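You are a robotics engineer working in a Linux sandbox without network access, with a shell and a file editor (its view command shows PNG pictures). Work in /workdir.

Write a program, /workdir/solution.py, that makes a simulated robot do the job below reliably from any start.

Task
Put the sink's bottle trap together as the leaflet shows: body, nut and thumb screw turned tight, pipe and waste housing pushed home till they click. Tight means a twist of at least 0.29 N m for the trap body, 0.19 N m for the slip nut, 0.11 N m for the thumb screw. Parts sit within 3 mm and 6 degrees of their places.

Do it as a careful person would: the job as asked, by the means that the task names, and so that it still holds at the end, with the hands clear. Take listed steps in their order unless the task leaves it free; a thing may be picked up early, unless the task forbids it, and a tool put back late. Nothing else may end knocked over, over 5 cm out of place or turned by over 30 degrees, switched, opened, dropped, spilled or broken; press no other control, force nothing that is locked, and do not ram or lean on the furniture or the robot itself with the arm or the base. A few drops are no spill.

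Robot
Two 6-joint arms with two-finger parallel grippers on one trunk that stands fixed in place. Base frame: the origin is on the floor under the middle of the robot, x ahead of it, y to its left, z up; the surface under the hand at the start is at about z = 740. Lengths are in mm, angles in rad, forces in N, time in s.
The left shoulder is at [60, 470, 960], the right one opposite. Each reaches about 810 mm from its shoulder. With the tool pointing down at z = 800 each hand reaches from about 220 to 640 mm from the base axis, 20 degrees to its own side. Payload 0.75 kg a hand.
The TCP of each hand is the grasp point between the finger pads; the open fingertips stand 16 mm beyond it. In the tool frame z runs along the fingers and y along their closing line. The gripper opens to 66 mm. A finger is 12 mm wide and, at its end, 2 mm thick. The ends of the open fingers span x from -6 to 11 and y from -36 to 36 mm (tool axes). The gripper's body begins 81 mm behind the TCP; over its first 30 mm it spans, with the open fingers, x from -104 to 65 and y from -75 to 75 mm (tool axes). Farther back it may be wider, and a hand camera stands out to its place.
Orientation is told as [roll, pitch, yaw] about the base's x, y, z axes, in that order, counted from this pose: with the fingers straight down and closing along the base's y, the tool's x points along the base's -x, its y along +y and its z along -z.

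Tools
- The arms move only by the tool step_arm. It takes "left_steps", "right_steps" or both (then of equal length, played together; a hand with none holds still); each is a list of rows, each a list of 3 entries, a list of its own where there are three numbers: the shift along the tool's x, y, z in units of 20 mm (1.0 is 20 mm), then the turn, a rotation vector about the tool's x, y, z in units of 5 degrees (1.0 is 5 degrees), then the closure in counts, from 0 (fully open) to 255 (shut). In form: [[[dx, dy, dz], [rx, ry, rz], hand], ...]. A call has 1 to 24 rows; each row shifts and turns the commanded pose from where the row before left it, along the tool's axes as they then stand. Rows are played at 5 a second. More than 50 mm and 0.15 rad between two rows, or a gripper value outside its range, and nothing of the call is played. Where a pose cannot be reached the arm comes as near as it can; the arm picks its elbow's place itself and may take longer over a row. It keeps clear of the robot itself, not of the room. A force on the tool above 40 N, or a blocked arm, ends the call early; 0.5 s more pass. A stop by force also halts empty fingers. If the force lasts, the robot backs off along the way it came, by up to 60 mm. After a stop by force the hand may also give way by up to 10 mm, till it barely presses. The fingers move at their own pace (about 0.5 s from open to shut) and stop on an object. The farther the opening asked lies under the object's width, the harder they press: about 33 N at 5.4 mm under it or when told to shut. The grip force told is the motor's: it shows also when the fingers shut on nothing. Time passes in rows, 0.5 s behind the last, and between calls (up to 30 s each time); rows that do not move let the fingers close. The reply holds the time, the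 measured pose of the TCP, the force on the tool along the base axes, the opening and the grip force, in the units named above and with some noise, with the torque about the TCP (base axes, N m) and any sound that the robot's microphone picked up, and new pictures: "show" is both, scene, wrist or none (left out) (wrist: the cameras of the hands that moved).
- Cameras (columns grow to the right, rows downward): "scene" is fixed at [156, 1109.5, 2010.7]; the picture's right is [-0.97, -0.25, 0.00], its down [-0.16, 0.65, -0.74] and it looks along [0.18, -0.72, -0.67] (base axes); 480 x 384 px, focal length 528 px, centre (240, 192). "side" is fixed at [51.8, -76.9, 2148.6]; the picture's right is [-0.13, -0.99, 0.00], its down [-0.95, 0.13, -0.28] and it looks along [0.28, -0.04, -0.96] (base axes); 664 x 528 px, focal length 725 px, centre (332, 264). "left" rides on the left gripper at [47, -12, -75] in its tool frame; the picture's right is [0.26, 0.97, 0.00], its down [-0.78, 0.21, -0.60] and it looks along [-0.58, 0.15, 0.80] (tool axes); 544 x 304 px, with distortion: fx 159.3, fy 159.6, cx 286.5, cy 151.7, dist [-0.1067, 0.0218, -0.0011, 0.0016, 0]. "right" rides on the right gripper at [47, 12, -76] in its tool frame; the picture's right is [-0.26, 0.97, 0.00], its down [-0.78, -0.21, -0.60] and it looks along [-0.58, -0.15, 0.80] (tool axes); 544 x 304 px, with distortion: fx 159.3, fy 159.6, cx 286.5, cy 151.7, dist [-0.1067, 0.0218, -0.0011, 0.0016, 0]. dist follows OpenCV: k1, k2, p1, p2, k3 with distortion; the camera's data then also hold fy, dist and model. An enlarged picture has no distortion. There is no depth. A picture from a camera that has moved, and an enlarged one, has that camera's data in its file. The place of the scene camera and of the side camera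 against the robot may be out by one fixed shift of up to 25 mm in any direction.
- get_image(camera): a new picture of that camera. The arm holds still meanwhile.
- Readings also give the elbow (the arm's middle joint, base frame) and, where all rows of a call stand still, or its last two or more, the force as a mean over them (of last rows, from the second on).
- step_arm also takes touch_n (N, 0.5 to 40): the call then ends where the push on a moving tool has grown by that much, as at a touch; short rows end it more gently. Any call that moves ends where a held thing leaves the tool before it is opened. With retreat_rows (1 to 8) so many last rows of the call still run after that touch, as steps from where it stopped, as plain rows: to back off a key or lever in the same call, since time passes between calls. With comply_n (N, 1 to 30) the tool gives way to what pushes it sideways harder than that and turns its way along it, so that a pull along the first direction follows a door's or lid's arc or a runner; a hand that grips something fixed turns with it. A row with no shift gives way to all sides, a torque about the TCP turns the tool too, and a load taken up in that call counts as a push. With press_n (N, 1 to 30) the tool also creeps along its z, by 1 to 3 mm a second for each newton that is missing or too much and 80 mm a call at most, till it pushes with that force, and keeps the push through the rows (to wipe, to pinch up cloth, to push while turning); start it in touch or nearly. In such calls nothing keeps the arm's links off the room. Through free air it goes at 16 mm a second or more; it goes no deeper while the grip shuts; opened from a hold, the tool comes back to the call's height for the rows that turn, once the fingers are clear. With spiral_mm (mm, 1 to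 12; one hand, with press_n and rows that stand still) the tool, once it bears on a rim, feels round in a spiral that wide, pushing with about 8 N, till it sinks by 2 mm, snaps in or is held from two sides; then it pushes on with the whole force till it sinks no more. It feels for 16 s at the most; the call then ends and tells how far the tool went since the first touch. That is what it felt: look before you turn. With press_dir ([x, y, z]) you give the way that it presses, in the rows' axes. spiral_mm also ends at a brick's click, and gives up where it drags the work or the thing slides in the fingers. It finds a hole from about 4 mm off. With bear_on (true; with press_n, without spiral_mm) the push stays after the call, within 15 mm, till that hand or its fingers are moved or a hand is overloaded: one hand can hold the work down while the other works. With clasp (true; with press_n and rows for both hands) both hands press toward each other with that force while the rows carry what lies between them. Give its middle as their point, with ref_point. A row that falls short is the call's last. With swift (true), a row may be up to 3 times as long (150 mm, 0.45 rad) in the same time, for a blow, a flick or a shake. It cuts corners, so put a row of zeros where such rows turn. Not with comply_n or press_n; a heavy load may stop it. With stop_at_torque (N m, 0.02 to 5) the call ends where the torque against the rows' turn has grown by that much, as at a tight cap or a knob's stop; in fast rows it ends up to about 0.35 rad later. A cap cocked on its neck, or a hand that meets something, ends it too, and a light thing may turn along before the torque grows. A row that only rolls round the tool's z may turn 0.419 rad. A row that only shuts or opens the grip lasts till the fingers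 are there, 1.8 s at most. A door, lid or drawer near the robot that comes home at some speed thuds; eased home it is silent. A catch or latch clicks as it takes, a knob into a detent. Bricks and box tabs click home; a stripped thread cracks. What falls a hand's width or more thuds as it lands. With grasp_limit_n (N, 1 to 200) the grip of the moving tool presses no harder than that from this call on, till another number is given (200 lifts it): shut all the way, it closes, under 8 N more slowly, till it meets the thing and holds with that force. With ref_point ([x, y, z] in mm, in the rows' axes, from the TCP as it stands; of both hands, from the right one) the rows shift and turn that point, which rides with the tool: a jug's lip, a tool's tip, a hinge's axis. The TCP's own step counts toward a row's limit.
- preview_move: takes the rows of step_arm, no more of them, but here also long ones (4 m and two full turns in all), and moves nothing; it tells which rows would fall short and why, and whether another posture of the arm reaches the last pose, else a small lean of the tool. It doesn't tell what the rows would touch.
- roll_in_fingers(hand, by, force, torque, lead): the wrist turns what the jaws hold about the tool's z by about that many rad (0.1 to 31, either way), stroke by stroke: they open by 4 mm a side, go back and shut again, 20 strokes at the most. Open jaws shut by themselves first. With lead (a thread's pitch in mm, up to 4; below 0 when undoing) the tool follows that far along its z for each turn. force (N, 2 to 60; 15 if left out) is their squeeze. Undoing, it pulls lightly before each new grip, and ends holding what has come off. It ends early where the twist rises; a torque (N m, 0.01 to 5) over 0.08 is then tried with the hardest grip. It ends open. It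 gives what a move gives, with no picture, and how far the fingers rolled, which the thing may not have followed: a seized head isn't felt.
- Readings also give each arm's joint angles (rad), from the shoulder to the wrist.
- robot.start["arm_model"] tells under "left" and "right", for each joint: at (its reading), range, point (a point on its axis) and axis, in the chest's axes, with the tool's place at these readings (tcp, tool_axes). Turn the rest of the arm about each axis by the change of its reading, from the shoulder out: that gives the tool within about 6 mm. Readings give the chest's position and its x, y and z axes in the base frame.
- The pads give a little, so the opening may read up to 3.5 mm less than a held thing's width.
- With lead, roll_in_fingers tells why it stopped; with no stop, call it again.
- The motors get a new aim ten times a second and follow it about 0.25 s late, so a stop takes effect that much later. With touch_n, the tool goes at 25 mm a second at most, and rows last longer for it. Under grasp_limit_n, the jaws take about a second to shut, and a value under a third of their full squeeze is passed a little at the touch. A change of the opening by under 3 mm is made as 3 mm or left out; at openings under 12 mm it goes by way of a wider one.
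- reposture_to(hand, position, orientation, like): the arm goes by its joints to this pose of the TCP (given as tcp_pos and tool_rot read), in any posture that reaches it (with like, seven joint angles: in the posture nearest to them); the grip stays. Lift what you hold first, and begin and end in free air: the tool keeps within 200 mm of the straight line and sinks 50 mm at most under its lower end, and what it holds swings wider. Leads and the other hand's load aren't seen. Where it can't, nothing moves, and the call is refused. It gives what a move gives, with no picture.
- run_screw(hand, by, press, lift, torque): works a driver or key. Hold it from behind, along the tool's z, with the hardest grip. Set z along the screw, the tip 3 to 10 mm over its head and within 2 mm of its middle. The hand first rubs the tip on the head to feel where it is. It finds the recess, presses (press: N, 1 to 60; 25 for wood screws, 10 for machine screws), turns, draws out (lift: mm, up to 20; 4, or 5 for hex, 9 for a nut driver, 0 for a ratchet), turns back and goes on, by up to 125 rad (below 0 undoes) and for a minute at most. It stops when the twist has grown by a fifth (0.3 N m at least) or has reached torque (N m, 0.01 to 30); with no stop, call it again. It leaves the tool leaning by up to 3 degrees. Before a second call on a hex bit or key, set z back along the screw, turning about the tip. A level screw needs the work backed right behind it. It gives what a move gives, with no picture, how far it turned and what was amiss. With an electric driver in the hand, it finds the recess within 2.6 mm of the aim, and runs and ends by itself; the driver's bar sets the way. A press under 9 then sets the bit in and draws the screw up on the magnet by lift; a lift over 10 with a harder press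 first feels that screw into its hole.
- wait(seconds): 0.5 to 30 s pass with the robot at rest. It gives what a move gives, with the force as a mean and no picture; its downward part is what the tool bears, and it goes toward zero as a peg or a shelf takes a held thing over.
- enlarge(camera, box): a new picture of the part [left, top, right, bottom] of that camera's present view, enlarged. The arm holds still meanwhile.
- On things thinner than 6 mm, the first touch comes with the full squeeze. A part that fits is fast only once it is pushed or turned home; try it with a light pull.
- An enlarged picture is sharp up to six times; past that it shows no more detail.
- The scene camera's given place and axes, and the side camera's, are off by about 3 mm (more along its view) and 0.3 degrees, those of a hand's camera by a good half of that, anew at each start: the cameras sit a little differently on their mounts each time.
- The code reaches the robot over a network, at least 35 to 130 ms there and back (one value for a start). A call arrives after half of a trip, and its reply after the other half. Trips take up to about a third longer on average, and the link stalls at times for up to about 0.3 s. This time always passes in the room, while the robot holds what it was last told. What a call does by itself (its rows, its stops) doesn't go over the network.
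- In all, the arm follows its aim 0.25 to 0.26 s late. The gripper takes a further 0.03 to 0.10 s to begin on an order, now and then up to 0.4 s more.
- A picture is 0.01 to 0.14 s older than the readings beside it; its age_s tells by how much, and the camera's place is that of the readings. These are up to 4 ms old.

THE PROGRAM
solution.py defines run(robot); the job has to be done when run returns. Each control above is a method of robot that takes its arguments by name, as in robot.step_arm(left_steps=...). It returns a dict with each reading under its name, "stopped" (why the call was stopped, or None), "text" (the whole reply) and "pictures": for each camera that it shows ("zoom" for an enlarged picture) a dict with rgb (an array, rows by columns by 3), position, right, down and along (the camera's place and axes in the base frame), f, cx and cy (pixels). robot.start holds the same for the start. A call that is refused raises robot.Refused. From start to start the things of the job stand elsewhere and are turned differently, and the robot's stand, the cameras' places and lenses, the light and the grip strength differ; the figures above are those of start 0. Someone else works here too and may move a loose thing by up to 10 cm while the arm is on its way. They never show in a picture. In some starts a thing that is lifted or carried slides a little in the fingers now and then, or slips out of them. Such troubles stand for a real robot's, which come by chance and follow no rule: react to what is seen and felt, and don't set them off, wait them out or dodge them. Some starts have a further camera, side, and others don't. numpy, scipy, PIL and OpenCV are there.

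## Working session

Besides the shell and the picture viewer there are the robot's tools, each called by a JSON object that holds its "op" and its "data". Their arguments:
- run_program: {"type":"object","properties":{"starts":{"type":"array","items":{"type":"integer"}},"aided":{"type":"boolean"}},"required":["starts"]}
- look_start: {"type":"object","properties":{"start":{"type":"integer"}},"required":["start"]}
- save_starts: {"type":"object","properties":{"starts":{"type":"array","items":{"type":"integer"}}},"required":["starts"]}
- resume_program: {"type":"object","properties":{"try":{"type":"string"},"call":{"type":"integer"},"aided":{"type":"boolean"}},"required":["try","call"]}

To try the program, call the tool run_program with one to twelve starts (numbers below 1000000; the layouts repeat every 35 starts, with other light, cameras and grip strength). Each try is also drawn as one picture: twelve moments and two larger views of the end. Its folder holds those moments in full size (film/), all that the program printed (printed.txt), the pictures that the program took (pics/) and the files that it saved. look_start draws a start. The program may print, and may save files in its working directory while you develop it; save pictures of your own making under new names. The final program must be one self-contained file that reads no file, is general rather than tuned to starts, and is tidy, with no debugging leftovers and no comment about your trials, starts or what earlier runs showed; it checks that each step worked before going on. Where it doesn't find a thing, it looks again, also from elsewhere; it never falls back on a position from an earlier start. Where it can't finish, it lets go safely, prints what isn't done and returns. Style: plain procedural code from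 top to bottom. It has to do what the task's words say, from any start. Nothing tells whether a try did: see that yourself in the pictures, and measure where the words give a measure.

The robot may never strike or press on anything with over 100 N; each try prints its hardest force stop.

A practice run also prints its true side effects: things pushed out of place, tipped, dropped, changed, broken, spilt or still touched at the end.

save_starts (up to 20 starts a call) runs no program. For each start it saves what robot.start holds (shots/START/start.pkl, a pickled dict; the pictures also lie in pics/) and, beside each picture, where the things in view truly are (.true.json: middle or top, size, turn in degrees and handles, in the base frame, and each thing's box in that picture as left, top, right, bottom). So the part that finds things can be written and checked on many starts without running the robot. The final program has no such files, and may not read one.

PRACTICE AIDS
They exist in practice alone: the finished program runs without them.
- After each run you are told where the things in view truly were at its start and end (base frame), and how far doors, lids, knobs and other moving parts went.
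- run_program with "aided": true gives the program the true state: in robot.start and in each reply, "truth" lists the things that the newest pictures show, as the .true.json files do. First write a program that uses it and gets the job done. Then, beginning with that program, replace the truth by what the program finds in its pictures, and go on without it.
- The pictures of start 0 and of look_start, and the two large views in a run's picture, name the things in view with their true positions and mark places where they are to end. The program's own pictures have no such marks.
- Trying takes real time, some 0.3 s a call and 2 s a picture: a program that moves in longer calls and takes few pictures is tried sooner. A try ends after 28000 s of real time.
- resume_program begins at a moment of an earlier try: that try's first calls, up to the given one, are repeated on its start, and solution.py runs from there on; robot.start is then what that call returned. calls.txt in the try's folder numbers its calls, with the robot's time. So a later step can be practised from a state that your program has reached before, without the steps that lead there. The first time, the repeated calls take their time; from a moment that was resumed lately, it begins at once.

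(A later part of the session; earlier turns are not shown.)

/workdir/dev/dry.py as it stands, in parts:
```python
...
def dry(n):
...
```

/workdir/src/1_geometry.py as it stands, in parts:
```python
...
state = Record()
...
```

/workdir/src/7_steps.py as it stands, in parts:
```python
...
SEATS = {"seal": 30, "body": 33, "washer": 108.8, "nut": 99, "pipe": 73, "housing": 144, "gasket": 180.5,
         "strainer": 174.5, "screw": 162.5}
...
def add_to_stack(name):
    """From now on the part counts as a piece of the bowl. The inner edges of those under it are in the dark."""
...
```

```bash
cd /workdir; cat dev/dry.py; cat dry.sh; cat build.sh; wc -l src/*
```

```text
"""Offline planning dry run: python dev/dry.py 0 1 2 ..."""
import glob,sys,os,json,pickle,time,traceback
for f in sorted(glob.glob('/workdir/src/[1-9]*.py')): exec(compile(open(f).read(),f,'exec'))
np.set_printoptions(linewidth=200, suppress=True, precision=0)
TN={'trap bowl':'bowl','bowl seal':'seal','pipe washer':'washer','waste gasket':'gasket','slip nut':'nut','inlet pipe':'pipe','waste housing':'housing','waste strainer':'strainer','thumb screw':'screw','trap body':'body'}
OUT=[]
def play(hand,aims,**k):
    q=read_joints(hand,aims[-1])
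    if q is None: OUT.append('!reach');return False
    state.aim[hand]=aims[-1];state.joints[hand]=q
    g=state.grip[hand];state.width[hand]=max(state.opening[hand],getattr(g,'width',50) if g else 0)
    state.reply={h+x:[0,0,0] for h in HANDS for x in('_force','_moment')};state.reply.update(stopped=None,text='');return True
def flip_wrist(hand,q): return play(hand,[read_pose(hand,q)])
def ease_off(*a): pass
def check_washer(*a): pass
def snapshot(hand,box): return None
def sight(view,name,spread=None,guesses=()):
    if name=='bowl': state.things[name].sightings=[1]
    if guesses and name in RINGS and pose_of(state.things[name])[2,3]<770:
        state.things[name]=new_thing(name,min(guesses,key=lambda p:reach(nearer_hand(p[:3,3]),p[:3,3])),NUDGED)
    return True
def steer(hand,tip,target,*a,**k): return play(hand,[shift(target-apply(tool_pose(hand),tip))@state.aim[hand]])
creep=steer
def take_weight(*a): pass
def bear_down(*a): pass
def press(*a): state.heard+='snap'
def stroke(*a): return True
_home=is_home;seen=set()
def is_home(name,seat,slack=1):
    if slack==1 and name not in seen: seen.add(name);return False
    return True
_pick=pick
def pick(hand,name,grip):
    T=pose_of(state.things[name])@grip.pose;OUT.append(f'{name[:3]}{hand[0].upper()}{np.degrees(angle(T[:3,2],-Z)):.0f}'+(f'({grip.cost:.1f})' if grip.cost>1.5 else ''));_pick(hand,name,grip)
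_put=put_down
def put_down(hand,name,pose): OUT[-1]+='>' if pose[2,2]>.5 else '_';_put(hand,name,pose)
_steady=steady
def steady(name):
    _steady(name);g=state.grip[HELPER];OUT.append(f'[h{g.height:.0f}+{g.lift} {g.cost:.1f}]')
class R:
    Refused=KeyError
def dry(n):
    R.start=pickle.load(open(f'/workdir/shots/{n}/start.pkl','rb'));start_up(R);state.errors,state.errors_cov,state.sighted=np.zeros(36),np.diag(ERROR_SPREAD**2),[];del OUT[:];seen.clear();t0=time.time()
    for f in glob.glob(f'/workdir/shots/{n}/pics/*.true.json'):
        for t in json.load(open(f))['things']:
            if t['name'] in TN:
                nm=TN[t['name']];sh=SHAPES[nm];turn=rot(Z*np.radians(t['yaw']+90))@rot(Y*np.radians(t['tilt']))@rot(Z*(1.31 if nm=='body' else 0))
                p=np.array(t['centre'])-turn@(sh.middle+(11.5*X if nm=='body' else 0))
                if t['tilt']<3: p[2]=t['foot_top_z'][0]
                state.things[nm]=new_thing(nm,frame(turn,p),NUDGED)
    miss=[k for k in RESTS if k not in state.things]
    if any(k in RINGS for k in miss):
        have=[k for k in RINGS if k not in miss][0]
        for k in RINGS:
            if k in miss: state.things[k]=new_thing(k,shift(np.r_[np.subtract(FIXTURES[k+' peg'],FIXTURES[have+' peg']),0])@pose_of(state.things[have]),NUDGED);miss.remove(k)
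    locate_board()
    for k in miss:
        state.things[k]=new_thing(k,shift([0,0,0]),NUDGED);s=free_spots(k,lambda s:norm(s[:2]-[350,-300])/100)[0][0]
        state.things[k]=new_thing(k,shift(s*[1,1,0])@next(resting_poses(SHAPES[k],np.radians(RESTS[k][0]),BOARD_TOP)),NUDGED)
    try:
        for h in HANDS: park(h)
        for name in STEPS:
            state.heard='';STEPS[name](name)
            if name in SEATS: add_to_stack(name)
            else: p=stack_pose()[:3,3];OUT.append(f'@{p[:2]} r{reach(WORKER,p):.0f}/{reach(HELPER,p):.0f} c{site_cost(p):.1f}')
        leave();OUT.append('OK')
    except Trouble as e: OUT.append('TROUBLE '+str(e)+' '+'>'.join(f.name for f in traceback.extract_tb(sys.exc_info()[2])[1:]))
    except Exception: OUT.append(traceback.format_exc()[-500:])
    print(n,miss or '',*OUT,f'{time.time()-t0:.0f}s',flush=True)
if __name__=='__main__':
    for n in sys.argv[1:]: dry(int(n))
#!/bin/bash
cd /workdir; export OMP_NUM_THREADS=1; echo "$@" | tr ' ' '\n' | timeout 560 xargs -P2 -n1 python dev/dry.py 2>&1 | sort -n -s -k1,1
#!/bin/bash
# ./build.sh            -> final;  ./build.sh exp.py -> with dev tools and an experiment
cd /workdir; cat src/[1-9]*.py > solution.py
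if [ -n "$1" ]; then cat dev/dbg.py "$@" >> solution.py; fi
python -c "compile(open('solution.py').read(),'s','exec')"
   198 src/1_geometry.py
   227 src/2_parts.py
   209 src/3a_vision.py
   146 src/3b_finding.py
   227 src/4_motion.py
   258 src/5_looking.py
   409 src/6_handling.py
   456 src/7_steps.py
   313 src/8_run.py
  2443 total
```

```bash
cd /workdir; cat src/8_run*.py
```

```text
# ---------------------------------------------------------------- the steps

LATE_PARTS = ("pipe", "housing", "gasket", "strainer", "screw")


def crowding(name, spot):
    """How much a stack on this spot would be in the way of the hand that takes a part."""
    room = norm((middle_of(state.things[name]) - spot)[:2])
    return (max(0, (135 if name in LATE_PARTS else 115) - room) / 28) ** 2


def site_cost(spot):
    """How ill a spot suits for building the trap: in reach of both arms, clear of the parts and the board's edge."""
    awkward = max(0, reach(WORKER, spot) - 440, reach(HELPER, spot) - 715, 330 - spot[0])
    near_edge = max(0, 70 - BOARD_HALF[0] - apply(inv(state.board), spot)[0])
    crowded = 3 * crowding("block", spot) + sum(min(crowding(name, spot), 1.5) for name in SEATS)
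    return (awkward / 30) ** 2 + (near_edge / 20) ** 2 + crowded


def lane_gap(spot):
    """How far a spot is from the stack's site and from the lane along which the helper comes to it."""
    lane = state.site - np.linspace(0, 240, 13)[:, None] * heading(bearing(HELPER, state.site))
    return norm((lane - spot)[:, :2], axis=1).min()


def move_away(name):
    """Moves a part out of the way of the stack and the helper."""
    rest = np.radians(RESTS[name][0])
    spots = free_spots(name, lambda spot: spot_cost(WORKER, name, spot) + 3 * (lane_gap(spot) < 125))
    move_part(name, prepare(name, ANY_WAY, spots, rest, lambda pose: taking_cost(name, pose, SLANTED if rest else AXIAL)))


def clear_lane(name):
    """Moves loose parts away, the nearest first, while they keep the helper from holding the stack for this one."""
    gaps = {other: lane_gap(middle_of(state.things[other])) for other in SEATS if other != name and other not in state.done}
    for other in sorted(gaps, key=gaps.get):
        if gaps[other] < 100 and not held_by(WORKER) and side_grip(name, stack_pose()).cost == np.inf:
            move_away(other)


def place_bowl(name):
    """Stands the bowl where both arms can work on it."""
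    pose = pose_of(state.things[name])
    spots = [(spot, cost + .5) for spot, cost in free_spots(name, site_cost, SEATS)[:8]]
    if angle(pose[:3, 2], Z) < .05 and abs(pose[2, 3] - BOARD_TOP) < 4:
        spots.append((pose[:3, 3], site_cost(pose[:3, 3])))
    state.site = min(spots, key=lambda spot: spot[1] + min(9, side_grip("nut", shift(spot[0]), SEATS).cost))[0]
    for other in SEATS:
        if crowding(other, state.site) > 1.5:
            move_away(other)
    if norm(state.site - pose[:3, 3]) > 1:
        move_part(name, prepare(name, SLANTED, [(state.site, 0)]))


def is_home(name, seat, slack=1.0):
    return angle(seat[:3, 2], Z) < .04 * slack and norm(seat[:2, 3]) < 1.4 * slack and seat[2, 3] < SEATS[name] + 1.4 * slack


def put_on(name):
    """Lets a part go as far down on the stack as the fingers can take it."""
    fetch(name)
    bring_over(name)
    if name in MOUTHS:
        insert(name, max(SEATS[name], MOUTHS[name] - 19), MOUTHS[name])
    else:
        overhang = FINGERTIPS[2] - own_pose(state.things[name])[2, 3]
        lower(name, SEATS[name] - 3 if name == "washer" else state.shapes["bowl"].height + 1.5 + max(0, overhang), bear=2.5)
    let_go(WORKER)
    back_off(WORKER)


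def lay_in(name):
    """Puts a ring or the strainer in its place and sees that it lies flat."""
    if not on_top_of(name):
        put_on(name)
    for attempt, slack in enumerate(np.linspace(1, 1.3, 6) * (1 if name in ("seal", "washer") else 1.3)):
        seat = seat_of(name)
        lean, other_way = angle(seat[:3, 2], Z), attempt % 2
        if is_home(name, seat, slack):
            return
        if not on_top_of(name):
            break
        if name == "washer":
            coax(name, seat)
        elif name == "seal" and (norm(seat[:2, 3]) < 2.5 or other_way):
            press_down(name, seat, 51.5, 30, lean < .15 or other_way and norm(seat[:2, 3]) < 1.5)
        elif name == "gasket" and lean > .06 and not other_way:
            press_down(name, seat, 48, 12, True)
        else:
            centre(name, seat)
    raise Trouble(f"the {name} does not lie in its place")


def push_home(name):
    """Puts the pipe or the housing on and pushes it down till it clicks."""
    if not on_top_of(name):
        put_on(name)
    height, width = SHOULDERS[name]
    for force in (34, 37, 37):
        seat = seat_of(name)
        if "snap" in state.heard and is_home(name, seat, 2):
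            return
        reach_over(name, Z * (seat[2, 3] + height + 1), bearing(WORKER, stack_pose()[:3, 3]), width + 12)
        set_fingers(WORKER, width - 7, 3)
        press(WORKER, force)
        set_fingers(WORKER, OPEN)
        back_off(WORKER)
    raise Trouble(f"the {name} does not click home")


def screw_on(name):
    """Starts a part on its thread and turns it, stroke by stroke, till it is tight."""
    thread = THREADS[name]
    clear_lane(name)
    if on_top_of(name):
        take_on_thread(name)
    else:
        fetch(name)
        bring_over(name, wrist=-2.6)
    if 0 in thread.lifts:
        steady(name)
        line_up(name)
    insert(name, SEATS[name], MOUTHS[name])
    if foot_on(name, "bowl")[2] > SEATS[name] + thread.lead + 1:
        bear_down(WORKER, 10 - push_on(WORKER))
        roll(WORKER, WRIST_END, .14, thread.lead, stop_at_torque=.25)
    bear_down(WORKER, -push_on(WORKER))
    if not state.grip[HELPER]:
        steady(name)
    for _ in range(12):
        regrip(name, -WRIST_END)
        if stroke(thread.lead, thread.torque):
            break
    else:
        raise Trouble(f"the {name} does not come tight")
    if state.grip[HELPER].lift:
        take_back(name)
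    let_go(WORKER)
    back_off(WORKER)
    stand_back()
    seat = seat_of(name)
    if name == "nut" and seat[2, 3] > SEATS[name] + 1:  # It has come tight on a washer that rides on the rim.
        unscrew(name)
        undo_washer()
    if not is_home(name, seat, 2):
        raise Trouble(f"the {name} is tight before it is home")


STEPS = {"bowl": place_bowl, "seal": lay_in, "body": screw_on, "washer": lay_in, "nut": screw_on, "pipe": push_home,
         "housing": push_home, "gasket": lay_in, "strainer": lay_in, "screw": screw_on}


# ---------------------------------------------------------------- when a step goes wrong

def land(*names):
    """Starts a new belief that these parts have come straight down onto the board together."""
    poses = {name: pose_of(state.things[name]) for name in names}
    fall = min(apply(poses[name], state.shapes[name].hull)[:, 2].min() for name in names) - BOARD_TOP
    for name in names:
        state.things[name] = new_thing(name, shift(-fall * Z) @ poses[name], SETTLED)


def lay_down(hand):
    """Lowers what the fingers hold, however they hold it, onto a free spot till it touches, and lets go."""
    thing = held_by(hand)
    drop = max(FINGERTIPS[2], apply(own_pose(thing), thing.shape.hull)[:, 2].max())
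    for spot, _ in free_spots(thing.name, lambda spot: abs(reach(hand, spot) - 430) / 100):
        tool = frame(pointing(bearing(hand, spot)), spot + drop * Z)
        if room_for(hand, tool, OPEN, thing.name) < np.inf:
            come_over(hand, tool)
            steer(hand, FINGERTIPS, spot + 2 * Z, bear=3)
            break
    let_go(hand)
    back_off(hand)
    land(thing.name)


def clear_stack():
    """Takes both hands off the stack. The helper keeps it only if it holds it up."""
    held = [thing.name for thing in state.things.values() if thing.hand == WORKER]
    helper = None if held_by(HELPER) else state.grip[HELPER]
    bears = helper and helper.lift and state.opening[HELPER] < OPEN
    if len(held) > 1 and not bears:
        stand_back()
        if is_empty(WORKER):
            land(*held)
        else:
            stand_stack(stack_pose()[:3, 3])
    if any(map(on_top_of, held)):
        let_go(WORKER)
    if clearance(WORKER, state.joints[WORKER], spare=["arm"]) < 10:
        back_off(WORKER)
    if helper and not bears:
        stand_back()


def is_empty(hand):
    pause(hand, 3)
    return state.width[hand] < (state.opening[hand] + state.grip[hand].width) / 2 - 1


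def seen_in_hand(hand, name):
    try:
        check_held(hand, name)
    except Lost:
        return False
    return True


def is_at_stack(name):
    return name in SEATS and {name, "bowl"} <= set(state.things) and norm(foot_on(name, "bowl")[:2]) < 30


def is_loose(name):
    return name in state.things and not state.things[name].hand


def look_for(name):
    """Finds a lost part again. One that was at the stack is sought there first, and so is the stack itself."""
    if name in ("bowl", "body") and is_loose("body") and is_at_stack("body"):  # The body hides the bowl.
        state.things["body"] = new_thing("body", on_axis("body", SEATS["body"] + 3), SETTLED)
        find_again("body", perches("body"))
        pose = pose_of(state.things["body"])
        if angle(pose[:3, 2], Z) < COCKED and pose[2, 3] > BOARD_TOP + SEATS["body"] - 5:
            hang_bowl()
        elif not on_top_of("body"):
            find_again("bowl")
    elif is_at_stack(name):
        find_again("bowl")
        state.things[name] = new_thing(name, on_axis(name, SEATS[name] + 3), SETTLED)
        find_again(name, perches(name))
    else:
        find_again(name)


def recover(trouble, keep):
    """Brings the hands into free air and finds out where things are. A held part is laid down unless it is to be kept."""
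    lost = [trouble.name] if isinstance(trouble, Lost) else []
    clear_stack()
    for hand in filter(held_by, HANDS):
        name = held_by(hand).name
        if is_empty(hand):
            let_go(hand)
            land(name)
            lost.append(name)
        elif not seen_in_hand(hand, name):
            lay_down(hand)
            lost.append(name)
        elif not keep:
            relay = plan_relay(name)
            if relay.cost < np.inf:
                put_down(hand, name, relay.pose)
            else:
                lay_down(hand)
                lost.append(name)
    for name in filter(is_loose, dict.fromkeys(lost)):
        look_for(name)
    search([name for name in STEPS if name == "bowl" or name not in state.done])


def find_parts():
    """Surveys the table, and starts afresh from other places if a part is missing at the end."""
    for offset in (0, 25, -25):
        try:
            return survey(offset)
        except Exception as trouble:
            print(f"While looking round: {trouble}.")
    raise Trouble("not all parts were found")


def carry_out(name):
    """Does one step of the leaflet, with several tries. An earlier step that has come undone is done again first."""
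    state.heard, trouble = "", None
    for attempt in range(7):
        undone = list(STEPS)[len(state.done):list(STEPS).index(name)]
        try:
            if trouble:
                recover(trouble, attempt % 2 and not undone)
            for earlier in undone:
                carry_out(earlier)
            STEPS[name](name)
            break
        except Exception as caught:
            trouble = caught
            print(f"At the {name}: {trouble}.")
    else:
        raise trouble
    if name in SEATS:
        add_to_stack(name)
    state.done.append(name)


def leave():
    """Lets go of everything safely and takes the hands away."""
    for hand in HANDS[::-1]:
        try:
            clear_stack()
            if held_by(hand):
                lay_down(hand)
            park(hand)
        except Exception as trouble:
            print(f"While leaving: {trouble}.")


def run(robot):
    start_up(robot)
    try:
        find_parts()
        for name in STEPS:
            carry_out(name)
    except Exception as trouble:
        print(f"Gave up, as {trouble}. Not fitted:", ", ".join(name for name in SEATS if name not in state.done))
    leave()
```

```bash
cd /workdir; cat src/7_steps.py
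```

```text
# ---------------------------------------------------------------- putting the trap together

# The height of each part's foot over the bowl's when it is home, in the leaflet's order.
SEATS = {"seal": 30, "body": 33, "washer": 108.8, "nut": 99, "pipe": 73, "housing": 144, "gasket": 180.5,
         "strainer": 174.5, "screw": 162.5}
# A part whose foot has come lower than this has found its way in.
MOUTHS = {"body": 44.5, "nut": 109.5, "pipe": 103, "housing": 154, "strainer": 182.5, "screw": 172.5}
# The thread's pitch, the twist that makes it tight, the heights at which the helper may hold the stack against
# that twist, and how far the stack may be lifted for it.
THREADS = {"body": Record(lead=3, torque=.29, holds=[13.5], lifts=range(50, 121, 10)),
           "nut": Record(lead=3, torque=.19, holds=[54, 60, 66, 72], lifts=[0]),
           "screw": Record(lead=1, torque=.11, holds=[149], lifts=[0])}
# The height of the shoulder by which a part is pushed home, and the part's width above that.
SHOULDERS = {"pipe": (71, 32), "housing": (36, 42.4)}
AXIAL = [0.0]
SLANTED = np.radians([0, 15, -15, 30, -30, 45, -45, 55, -55, 65, -65])
CAMERA_UP = SLANTED[SLANTED <= 0]
ANY_WAY, EVERY_WAY = np.radians(range(-165, 181, 15)), np.radians(range(-177, 181, 3))
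WRIST_END = 2.85
COCKED = .22
SIDE_PAD = FINGERTIPS - 9 * Z


def upright(name):
    pose = pose_of(state.things[name])
    return frame(swing(pose[:3, 2], Z) @ pose[:3, :3], pose[:3, 3])


def stack_pose():
    """The upright pose of the bowl with all that is on it so far."""
    return upright("bowl")


def stand_on_board(spread):
    """Starts a new belief that the stack stands level on the board, about where it was last believed."""
    pose = stack_pose()
    state.things["bowl"] = new_thing("bowl", shift((BOARD_TOP - pose[2, 3]) * Z) @ pose, [spread, spread, .7, .008, .008, .1])


def spot_cost(hand, name, spot):
    """How ill a spot suits for this hand to leave a part there for the worker."""
    near_stack = max(0, 135 - norm((spot - state.site)[:2]))
    awkward = max(0, reach(WORKER, spot) - 490, 330 - reach(WORKER, spot), reach(hand, spot) - 570)
    return (awkward / 70) ** 2 + near_stack / 50 + norm(spot - middle_of(state.things[name])) / 1000


def taking_cost(name, pose, pitches):
    """How hard it would be for the worker to take the part if it lay at this pose."""
    thing, state.things[name] = state.things[name], new_thing(name, pose, NUDGED)
    cost = cheapest(usable_grips(WORKER, name, pitches)).cost
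    state.things[name] = thing
    return cost


def plan_relay(name, lying_cost=3.5, ways=ANY_WAY):
    """The cheapest way for either hand to leave a part, upright if it can, where the worker takes it easily."""
    plans = []
    for hand, rest in itertools.product(HANDS, [rest for rest in RESTS[name] if not rest or 80 < rest < 95]):
        spots = free_spots(name, lambda spot: spot_cost(hand, name, spot) + (lying_cost if rest and name != "pipe" else 0))
        pitches = SLANTED if rest else AXIAL
        plans.append(plan_move(hand, name, ways, spots, np.radians(rest), lambda pose: taking_cost(name, pose, pitches)))
    return cheapest(plans)


def foot_on(name, base):
    return (inv(pose_of(state.things[base])) @ pose_of(state.things[name]))[:3, 3]


def on_top_of(name, base="bowl"):
    if name == base or name not in state.things or base not in state.things:
        return False
    foot = foot_on(name, base)
    return norm(foot[:2]) < 10 and foot[2] < state.shapes[base].height + 6


def nudge(name):
    """Pushes a part over or aside with the shut fingertips, toward free room on the board."""
    thing, options = state.things[name], []
    middle, hull = middle_of(thing), apply(pose_of(thing), thing.shape.hull)
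    height = max(hull[:, 2].max() - .25 * np.ptp(hull[:, 2]), BOARD_TOP + 2)
    for hand, yaw, tilt in itertools.product(HANDS, np.arange(24) * PI / 12, (0, .4, .8)):
        way = heading(yaw)
        depth = ((middle - hull) @ way).max()
        start = np.r_[middle[:2], height] - (depth + 16) * way
        tool = frame(pointing(bearing(hand, start), tilt), start) @ shift(-FINGERTIPS)
        room = min([distance_to(thing, apply(tool, np.vstack(finger_points(0)))).min()]
                   + [room_round(hull + distance * way, [name]).min() for distance in (15, 35)])
        if room > 3 and not state.grip[hand] and ground_under([middle + 70 * way]) == BOARD_TOP:
            cost = sum(room_for(hand, pose, 0, name) for pose in (tool, shift(50 * way) @ tool)) + depth / 10 + 10 / room
            options.append(Record(hand=hand, tool=tool, start=start, way=way, cost=cost))
    push = cheapest(options)
    if push.cost < np.inf:
        state.opening[push.hand] = 0
        come_over(push.hand, push.tool)
        if steer(push.hand, FINGERTIPS, push.start):
            creep(push.hand, FINGERTIPS, push.start + 50 * push.way, 8)
            state.things[name] = new_thing(name, shift(30 * push.way) @ pose_of(thing), NUDGED)
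        back_off(push.hand)
        set_fingers(push.hand, OPEN)


def prepare(name, pitches, goals, lean=0.0, then=lambda pose: 0):
    """Moves or turns a part till the worker can set it on one of these goals, and gives the plan for that."""
    for moves in range(7):
        if on_peg(name):
            grip = cheapest(grip for hand in HANDS for grip in usable_grips(hand, name, SLANTED))
            if grip.cost == np.inf:
                break
            unseat(grip.hand, name, grip)
            continue
        plan = plan_move(WORKER, name, pitches, goals, lean, then)
        if plan.cost < np.inf and strain(WORKER, pose_of(state.things[name]) @ plan.grip.pose) < .75 + .2 * moves:
            return plan
        relay = plan_relay(name, 3.5 + 6 * moves)
        if relay.cost == plan.cost == np.inf:
            relay = plan_relay(name, ways=EVERY_WAY)
        if relay.cost < np.inf:
            move_part(name, relay)
        elif plan.cost < np.inf:
            return plan
        elif state.things[name].hand:
            break
        else:
            nudge(name)
            raise Lost(name)
    raise Trouble(f"the {name} cannot be taken")


def fetch(name, base="bowl"):
    """Has the worker take a part so that it can stand it on another. The screw is stood in the block for that."""
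    thing = state.things[name]
    if name == "screw" and base == "bowl" and own_pose(thing)[2, 2] * (-1 if thing.hand else 1) < .97:
        fetch(name, "block")
        bring_over(name, "block")
        insert(name, 2, 13, "block")
        let_go(WORKER)
        back_off(WORKER)
    pitches = CAMERA_UP if base == "block" else SLANTED if name == "pipe" else AXIAL
    top = apply(upright(base), Z * (state.shapes[base].height + (10 if name in RINGS else -2)))
    pick(WORKER, name, prepare(name, pitches, [(top, 0)]).grip)


def undo_washer():
    """Counts the washer as a loose part again, so that its step is done anew, and raises Lost."""
    state.done.remove("washer")
    state.things["washer"] = new_thing("washer", stack_pose() @ shift(SEATS["washer"] * Z), SETTLED)
    state.shapes["bowl"] = state.former_stack
    stand_on_board(2)
    raise Lost("washer")


def check_washer(view):
    """Sees that the washer has not been jolted out of its recess."""
    washer = new_thing("washer", pose_of(state.things["bowl"]) @ shift(SEATS["washer"] * Z), [1.5, 1.5, 1, .02, .02, .1])
    sighting = match(view, washer, [held_by(WORKER)])
    if sighting.share > .2 and sighting.support < .45:
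        undo_washer()


def line_up(name, base="bowl"):
    """Looks at the held part and the one under it, and sets it upright on that one's axis. Tells whether both showed."""
    view = picture_with(WORKER, [name, base])
    if not sight(view, name, held_spread(WORKER)):
        check_held(WORKER, name)
    seen = sight(view, base, SHOVED)
    if seen and name == "nut":
        check_washer(view)
    place = frame(upright(name)[:3, :3], apply(upright(base), Z * (state.shapes[base].height - 8)))
    straighten(WORKER, place @ inv(own_pose(state.things[name])))
    return seen


def peek_at(base, tool):
    """Looks at a standing part from over this pose of the tool, but from one side, where the load does not hide it."""
    for turn in (PI, PI / 2, -PI / 2, 0):
        for aside, height in itertools.product((50, 25), (HOVER, 45)):
            pose = shift(height * Z + aside * rot(Z * turn) @ unit(tool[:3, 0] * [1, 1, 0])) @ tool
            if strain(WORKER, pose) < np.inf and clearance(WORKER, joints_for(WORKER, pose), spare=movable(WORKER)) > 12:
                travel(WORKER, joints_for(WORKER, pose))
                if sight(picture_with(WORKER, [base], 15), base, SHOVED):
                    return
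                break
    raise Lost(base)


def bring_over(name, base="bowl", wrist=0.0):
    """Holds the part over a standing one, on its axis, with the wrist's roll near this value."""
    held = own_pose(state.things[name])
    options = []
    for yaw in np.arange(24) * PI / 12:
        place = frame(rot(Z * yaw), Z * (state.shapes[base].height - 8))
        tool = shift(upright(base)[:3, 3]) @ place @ inv(held)
        cost = room_for(WORKER, tool, state.grip[WORKER].opening, base)
        if cost < np.inf:
            cost += (.3 if wrist else .05) * abs(joints_for(WORKER, tool)[5] - wrist)
            options.append(Record(cost=cost, place=place, tool=tool))
    if not options:
        raise Trouble(f"the {name} cannot be brought to its place")
    place, tool = cheapest(options).place, cheapest(options).tool
    come_over(WORKER, tool)
    if not line_up(name, base):
        peek_at(base, tool)
        come_over(WORKER, shift(upright(base)[:3, 3]) @ place @ inv(own_pose(state.things[name])))
        line_up(name, base)


def lower(name, height, base="bowl", bear=4, aside=0 * X):
    """Steers the held part's foot down a standing one's axis toward this height."""
    steer(WORKER, own_pose(state.things[name])[:3, 3], apply(pose_of(state.things[base]), Z * height + aside), bear=bear,
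          narrow=max(12, state.shapes[base].height + 6 - height))


def insert(name, height, inside, base="bowl"):
    """Lowers the held part toward a height. While it stops higher than `inside`, it is lifted and tried again."""
    for aside in [0 * X] * 3 + [(.8 + .2 * turn) * heading(turn * 2.4) for turn in range(7)]:
        lower(name, height, base, aside=aside)
        foot = foot_on(name, base)
        if foot[2] < inside and norm(foot[:2]) < 3.5:
            return
        ease_off(WORKER)
        back_off(WORKER, 45)
        slide(WORKER, -15 * Z)
        attach(base, None, [1.5, 1.5, 1, .015, .015, .05])
        line_up(name, base)
    raise Trouble(f"the {name} does not go in")


def on_axis(name, height):
    """The part's pose if it stood on the stack's axis at this height."""
    return frame(upright(name)[:3, :3], apply(stack_pose(), Z * height))


def perches(name):
    """Poses in which a part may have come to rest on the stack, the likeliest first."""
    low, top = on_axis(name, SEATS[name] + 4), on_axis(name, state.shapes["bowl"].height)
    return askew(low, .18, 1) + askew(low, .33, 5) + askew(top, 0, 9) + askew(top, .1, 18) + askew(low, .4, 26)


def seat_of(name):
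    """Looks at a part left on the stack, from above and from the side: its pose in the bowl's frame."""
    stand_on_board(2)
    state.things[name] = new_thing(name, on_axis(name, SEATS[name]), SETTLED)
    for wish in ((0, .35, 0), (.9, .9, 1.5)):
        face(WORKER, middle_of(state.things[name]) - .25 * SEATS[name] * Z, wish, 150 + .4 * SEATS[name])
        view = picture_with(WORKER, [name, "bowl"], 3)
        sight(view, "bowl", None if state.things["bowl"].sightings else SHOVED)
        guesses = [on_axis(name, SEATS[name]), *(perches(name)[:16] if name in RINGS else [])]
        if not sight(view, name, SETTLED, guesses if wish[0] == 0 else []):
            raise Lost(name)
    if not state.things["bowl"].sightings:
        raise Lost("bowl")
    return inv(stack_pose()) @ pose_of(state.things[name])


def reach_over(name, point, yaw, opening):
    """Brings the empty fingertips, closing across this yaw, to a point told from the foot of the stack."""
    tools = [frame(pointing(turn), stack_pose()[:3, 3] + point) @ shift(-FINGERTIPS) for turn in (yaw, yaw + PI)]
    state.opening[WORKER] = opening
    come_over(WORKER, min(tools, key=lambda tool: room_for(WORKER, tool, opening, name, "bowl")))
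    check(WORKER, "bowl", SHOVED)
    steer(WORKER, FINGERTIPS, stack_pose()[:3, 3] + point)


def coax(name, seat):
    """Pinches the low side of a washer that rides on the rim of its recess flush with the equally wide bore below."""
    way = unit((20 * pose_of(state.things[name])[:3, 2] - stack_pose()[:3, :3] @ seat[:3, 3]) * [1, 1, 0])
    reach_over(name, 18.5 * way + (SEATS[name] - 2) * Z, np.arctan2(way[1], way[0]) + PI / 2, 30)
    set_fingers(WORKER, 13, 3)
    set_fingers(WORKER, 3, 2)
    set_fingers(WORKER, 30)
    back_off(WORKER)
    state.opening[WORKER] = OPEN
    pause(WORKER)


def press_down(name, seat, opening, force, on_high_side):
    """Presses a ring home with both fingertips: on its high and low side, or on the two sides between."""
    lean = pose_of(state.things[name])[:3, 2]
    yaw = np.arctan2(lean[1], lean[0]) + (PI / 2 if on_high_side else 0)
    reach_over(name, Z * (seat[2, 3] + state.shapes[name].height + 1), yaw, opening)
    press(WORKER, force)
    set_fingers(WORKER, OPEN)
    back_off(WORKER)


def centre(name, seat):
    """Shuts the fingers lightly round a part and the equally wide rim under it, along the line on which it is off."""
    offset = stack_pose()[:3, :2] @ seat[:2, 3]
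    reach_over(name, offset / 3 + Z * (SEATS[name] - 5), np.arctan2(offset[1], offset[0]) + PI / 2, OPEN)
    set_fingers(WORKER, 50, 3)
    set_fingers(WORKER, OPEN)
    back_off(WORKER)


def add_to_stack(name):
    """From now on the part counts as a piece of the bowl. The inner edges of those under it are in the dark."""
    seat = frame((inv(stack_pose()) @ upright(name))[:3, :3], Z * SEATS[name])
    pieces = [(profile.copy(), pose) for profile, pose in state.shapes["bowl"].pieces]
    for profile, pose in pieces:
        if name not in RINGS and pose[2, 2] > .5:
            profile[profile[:, 1].argmax() + 1:, 2] = 0
    pieces += [(profile, seat @ pose) for profile, pose in state.things.pop(name).shape.pieces]
    state.former_stack, state.shapes["bowl"] = state.shapes["bowl"], make_shape(pieces)
    stand_on_board(1)


def sweep_gap(joints, centre):
    """The room between the helper at these joints and the worker's open hand rolling about an upright axis."""
    balls, radii = arm_balls(HELPER, joints, OPEN)
    hand = np.vstack([np.pad(np.vstack(finger_points(OPEN)), ((0, 0), (0, 1))), GRIPPER_BALLS])
    out, up = norm((balls - centre)[:, :2], axis=1), (balls - centre)[:, 2]
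    gaps = np.hypot(out[:, None] - norm(hand[:, :2], axis=1), up[:, None] + hand[:, 2])
    return (gaps - radii[:, None] - hand[:, 3]).min()


def side_grip(name, pose, spare=()):
    """The helper's easiest level grip round the stack at this pose, clear of the worker as it screws a part on."""
    stack, options = new_thing("bowl", pose, NUDGED), []
    spare = ["arm", "bowl", name, *spare]
    _, hold, _, bite, _ = HOLDS[name][0]
    work = apply(pose, Z * (SEATS[name] + hold - bite + FINGERTIPS[2]))
    for lift in THREADS[name].lifts:
        for height, turn, tilt in itertools.product(THREADS[name].holds, np.radians(range(-60, 31, 10)), (1.3, 1.4, 1.5, 1.57)):
            point = apply(pose, Z * height)
            tool = frame(pointing(bearing(HELPER, point) + turn, tilt), point) @ shift(-SIDE_PAD)
            way_in = [tool @ shift(-back * Z) for back in (0, 15, 30, 55, 80)]
            path = [joints_for(HELPER, shift(lift * Z) @ step) for step in way_in]
            if all(joints is not None and joints[2] > .6 for joints in path):
                gap = min(distance_to(stack, apply(step, np.vstack(finger_points(OPEN)))).min() for step in way_in)
                room = min([clearance(HELPER, joints, OPEN, spare, True) for joints in path]
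                           + [sweep_gap(path[0], work + lift * Z) + 3])
                if gap > 4 and room > 6:
                    options.append(Record(tool=shift(lift * Z) @ tool, height=height, lift=lift, opening=OPEN,
                                          cost=.3 * abs(path[0][3]) + 5 / room + 3 / gap + height / 200))
        if options:
            break
    return cheapest(options)


def steady(name):
    """The helper takes hold of the stack, so that it cannot turn with this part. The worker may lift it for that."""
    grip = side_grip(name, stack_pose())
    if grip.cost == np.inf:
        raise Trouble("the other hand cannot get at the trap")
    if grip.lift:
        attach("bowl", WORKER, SLID)
        back_off(WORKER, grip.lift + 2)
    way, state.opening[HELPER] = grip.tool[:3, 2], OPEN
    travel(HELPER, joints_for(HELPER, shift(25 * Z - 100 * way) @ grip.tool))
    state.grip[HELPER] = grip
    slide(HELPER, 25 * way - 20 * Z)
    for short in (50, 0):
        check(HELPER, "bowl", SLID if grip.lift else NUDGED)
        creep(HELPER, SIDE_PAD, apply(pose_of(state.things["bowl"]), Z * grip.height) - short * way, 8)
    for force in (3, 12, 200):
        set_fingers(HELPER, 20, force)
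    attach("bowl", None, [2, 2, 2, .02, .02, .05])


def stand_back():
    """Opens the helper's fingers and draws them straight off the stack."""
    if state.grip[HELPER]:
        pad, way = apply(tool_pose(HELPER), SIDE_PAD), tool_pose(HELPER)[:3, 2]
        set_fingers(HELPER, OPEN)
        state.grip[HELPER] = None
        creep(HELPER, SIDE_PAD, pad - 45 * way, 6)
        slide(HELPER, -25 * way)
        slide(HELPER, 25 * Z - 30 * way)


def hang_bowl():
    """Starts a new belief that the bowl is on the body's axis, as it is once their threads have caught."""
    state.things["bowl"] = new_thing("bowl", pose_of(state.things["body"]) @ shift(-SEATS["body"] * Z), SETTLED)


def regrip(name, wrist):
    """Opens the worker's fingers round a part on its thread, rolls the wrist to this angle and grips again."""
    grip = state.grip[WORKER]
    let_go(WORKER)
    roll(WORKER, wrist, .4)
    state.drag += (abs(twist_on(WORKER)) - state.drag) / 4
    check(WORKER, name, SETTLED)
    if state.grip[HELPER] and state.grip[HELPER].lift:
        hang_bowl()
    elif angle(pose_of(state.things[name])[:3, 2], Z) > COCKED:
        raise Trouble(f"the {name} sits askew on its thread")
    target = apply(pose_of(state.things[name]) @ grip.pose, grip.pad)
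    miss = target - apply(tool_pose(WORKER), grip.pad)
    if miss[2] > 2.5:
        take_weight(WORKER)
    elif miss[2] < -2.5:
        steer(WORKER, grip.pad, target)
    if norm(miss[:2]) > 3:
        creep(WORKER, grip.pad, target, 2, Z, 7)
    set_fingers(WORKER, grip.width - 7, 3)
    set_fingers(WORKER, grip.width - 12)
    state.grip[WORKER] = grip
    attach(name, WORKER, SLID)


def twist_on(hand):
    return state.reply[hand + "_moment"][2]


def stroke(lead, torque):
    """Turns the held part as far as the wrist goes, by small steps once it resists. Tells whether it came tight."""
    bear_down(WORKER, 3 - push_on(WORKER))
    if all(roll(WORKER, end, .07, lead, stop_at_torque=.1) and twist_on(WORKER) < state.drag + .18
           for end in np.linspace(-WRIST_END, WRIST_END - .2, 6)[1:]):
        return False
    for end in state.joints[WORKER][5] + .03 * np.arange(1, 10):
        roll(WORKER, min(end, 3), .07)
        if twist_on(WORKER) > torque + state.drag + .12:
            return True
    return False


def take_on_thread(name):
    """The worker grips a part that sits on the stack, with its wrist rolled far back."""
    found = usable_grips(WORKER, name, AXIAL)
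    if not found:
        raise Trouble(f"the {name} cannot be taken")
    take(WORKER, name, min(found, key=lambda grip: joints_for(WORKER, pose_of(state.things[name]) @ grip.pose)[5]))


def unscrew(name):
    """Turns a part off its thread again and lifts it from the stack."""
    take_on_thread(name)
    steady(name)
    for _ in range(4):
        regrip(name, WRIST_END)
        roll(WORKER, -WRIST_END, .14, THREADS[name].lead)
    back_off(WORKER)


def stand_stack(spot):
    """The worker lowers the stack till it stands on this spot of the board."""
    steer(WORKER, own_pose(state.things["bowl"])[:3, 3], np.r_[spot[:2], BOARD_TOP - 3], bear=3)


def take_back(name):
    """Takes the stack from the helper and stands it on the board, its outlet out of the helper's way."""
    later = side_grip("nut", shift(state.site), [name, "washer"])
    way, outlet = (later if later.cost < np.inf else state.grip[HELPER]).tool[:3, 2], pose_of(state.things[name])[:3, 0]
    turn = np.arctan2(np.cross(way, outlet)[2], way @ outlet)
    regrip(name, -turn / 2)
    attach("bowl", WORKER, SLID)
    stand_back()
    roll(WORKER, turn / 2, .14)
    check_held(WORKER, name)
    hang_bowl()
    attach("bowl", WORKER, SLID)
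    straighten(WORKER, frame(stack_pose()[:3, :3], state.site) @ inv(own_pose(state.things["bowl"])))
    stand_stack(state.site)
```

```bash
cd /workdir; python - <<'E'
s=open('dev/dry.py').read()
s=s.replace("            if name in SEATS: add_to_stack(name)\n","            state.done.append(name)\n            if name in SEATS: add_to_stack(name)\n")
open('dev/dry.py','w').write(s)
E
./dry.sh 14 18 19 20 21 22 23 24 25 26 | cut -c1-260
```

```text
14  scrR0_ bowR30> @[ 345. -214.] r383/741 c1.2 seaL11> seaR0 bodL31> bodR0 [h14+50 1.1] wasL0> wasR0 nutL15> nutR0 [h72+0 1.6] pipR32 houR0 gasR11 strR0 scrR35 scrR0 [h149+0 1.4] OK 27s
18  bowR15> @[ 398. -149.] r466/705 c1.1 seaR11 bodL48(2.1)> bodR0 [h14+50 1.0] wasL0> wasR0 nutL15> nutR0 [h72+0 1.4] pipR33_ pipR32 houR0 gasR11 strR0 scrR35 scrR0 [h149+0 1.4] OK 29s
19  strR0> bowR45(1.6)> @[ 331. -203.] r381/725 c0.4 seaL11> seaR0 bodL31> bodR0 [h14+50 1.2] wasL0> wasR0 nutL15> nutR0 [h72+0 1.6] pipR36(2.1)_ pipR22 houR0 gasR11 strR0 scrR35 scrR0 [h149+0 1.4] OK 33s
20  gasR11> bowR0> @[317. -91.] r458/617 c0.3 seaL11> seaR0 bodL31> bodR0 [h14+50 1.2] wasL0> wasR0 nutL0> nutR0 [h72+0 1.6] pipR22 houR0 gasR0 strR0 scrR33(2.9)_ scrR35 scrR0 [h149+0 1.4] OK 38s
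21  gasR11> bowR0> @[308. -80.] r462/603 c0.5 seaL11> seaR0 bodL1_ bodR34(1.7)> bodR0 [h14+50 1.2] wasL0> wasR0 nutL0> nutR0 [h72+0 1.6] pipR36(2.4) houR0 gasR0 strR0 scrR35 scrR0 [h149+0 1.4] OK 44s
22  gasR11> bowR30> @[ 339. -112.] r453/645 c0.2 seaL11> seaR0 bodR31> bodR0 [h14+50 1.2] wasL0> wasR0 nutL0> nutR0 [h72+0 1.6] pipR21(1.9)_ pipR32 houR0 gasR0 strR0 scrR35(2.3) scrR0 [h149+0 1.4] OK 43s
23  gasR11> bowR15> @[ 423. -181.] r464/746 c1.0 seaL11> seaR0 bodL30(1.8)_ bodR31> bodR0 [h14+50 1.3] wasL0> wasR0 nutL15> nutR0 [h72+0 1.7] pipR32 houR0 gasR0 strR0 scrR0_ scrR35 scrR0 [h149+0 1.4] OK 43s
24  bowR0> @[309. -80.] r463/604 c0.9 seaR11 bodL31> bodR0 [h14+50 1.2] wasL0> wasR0 nutL0> nutR0 [h72+0 1.6] pipR23_ pipR32 houR0 gasR11 strR0 scrR35(2.2) scrR0 [h149+0 1.4] OK 36s
25  gasR11> bowR0> @[ 388. -172.] r443/721 c0.2 seaL11> seaR0 bodL34> bodR0 [h14+50 1.0] wasL0> wasR0 nutL0> nutR0 [h72+0 1.4] pipR32 houR0 gasR0 strR0 scrR38(1.6) scrR0 [h149+0 1.4] OK 37s
26  gasR11> bowR15> @[306. -75.] r466/597 c0.7 seaL11> seaR0 bodR34(2.0)> bodR0 [h14+50 1.2] wasL0> wasR0 nutL0> nutR0 [h72+0 1.6] pipR5_ pipR32 houR0 gasR0 strR0 scrR38(1.6) scrR0 [h149+0 1.5] OK 43s
```

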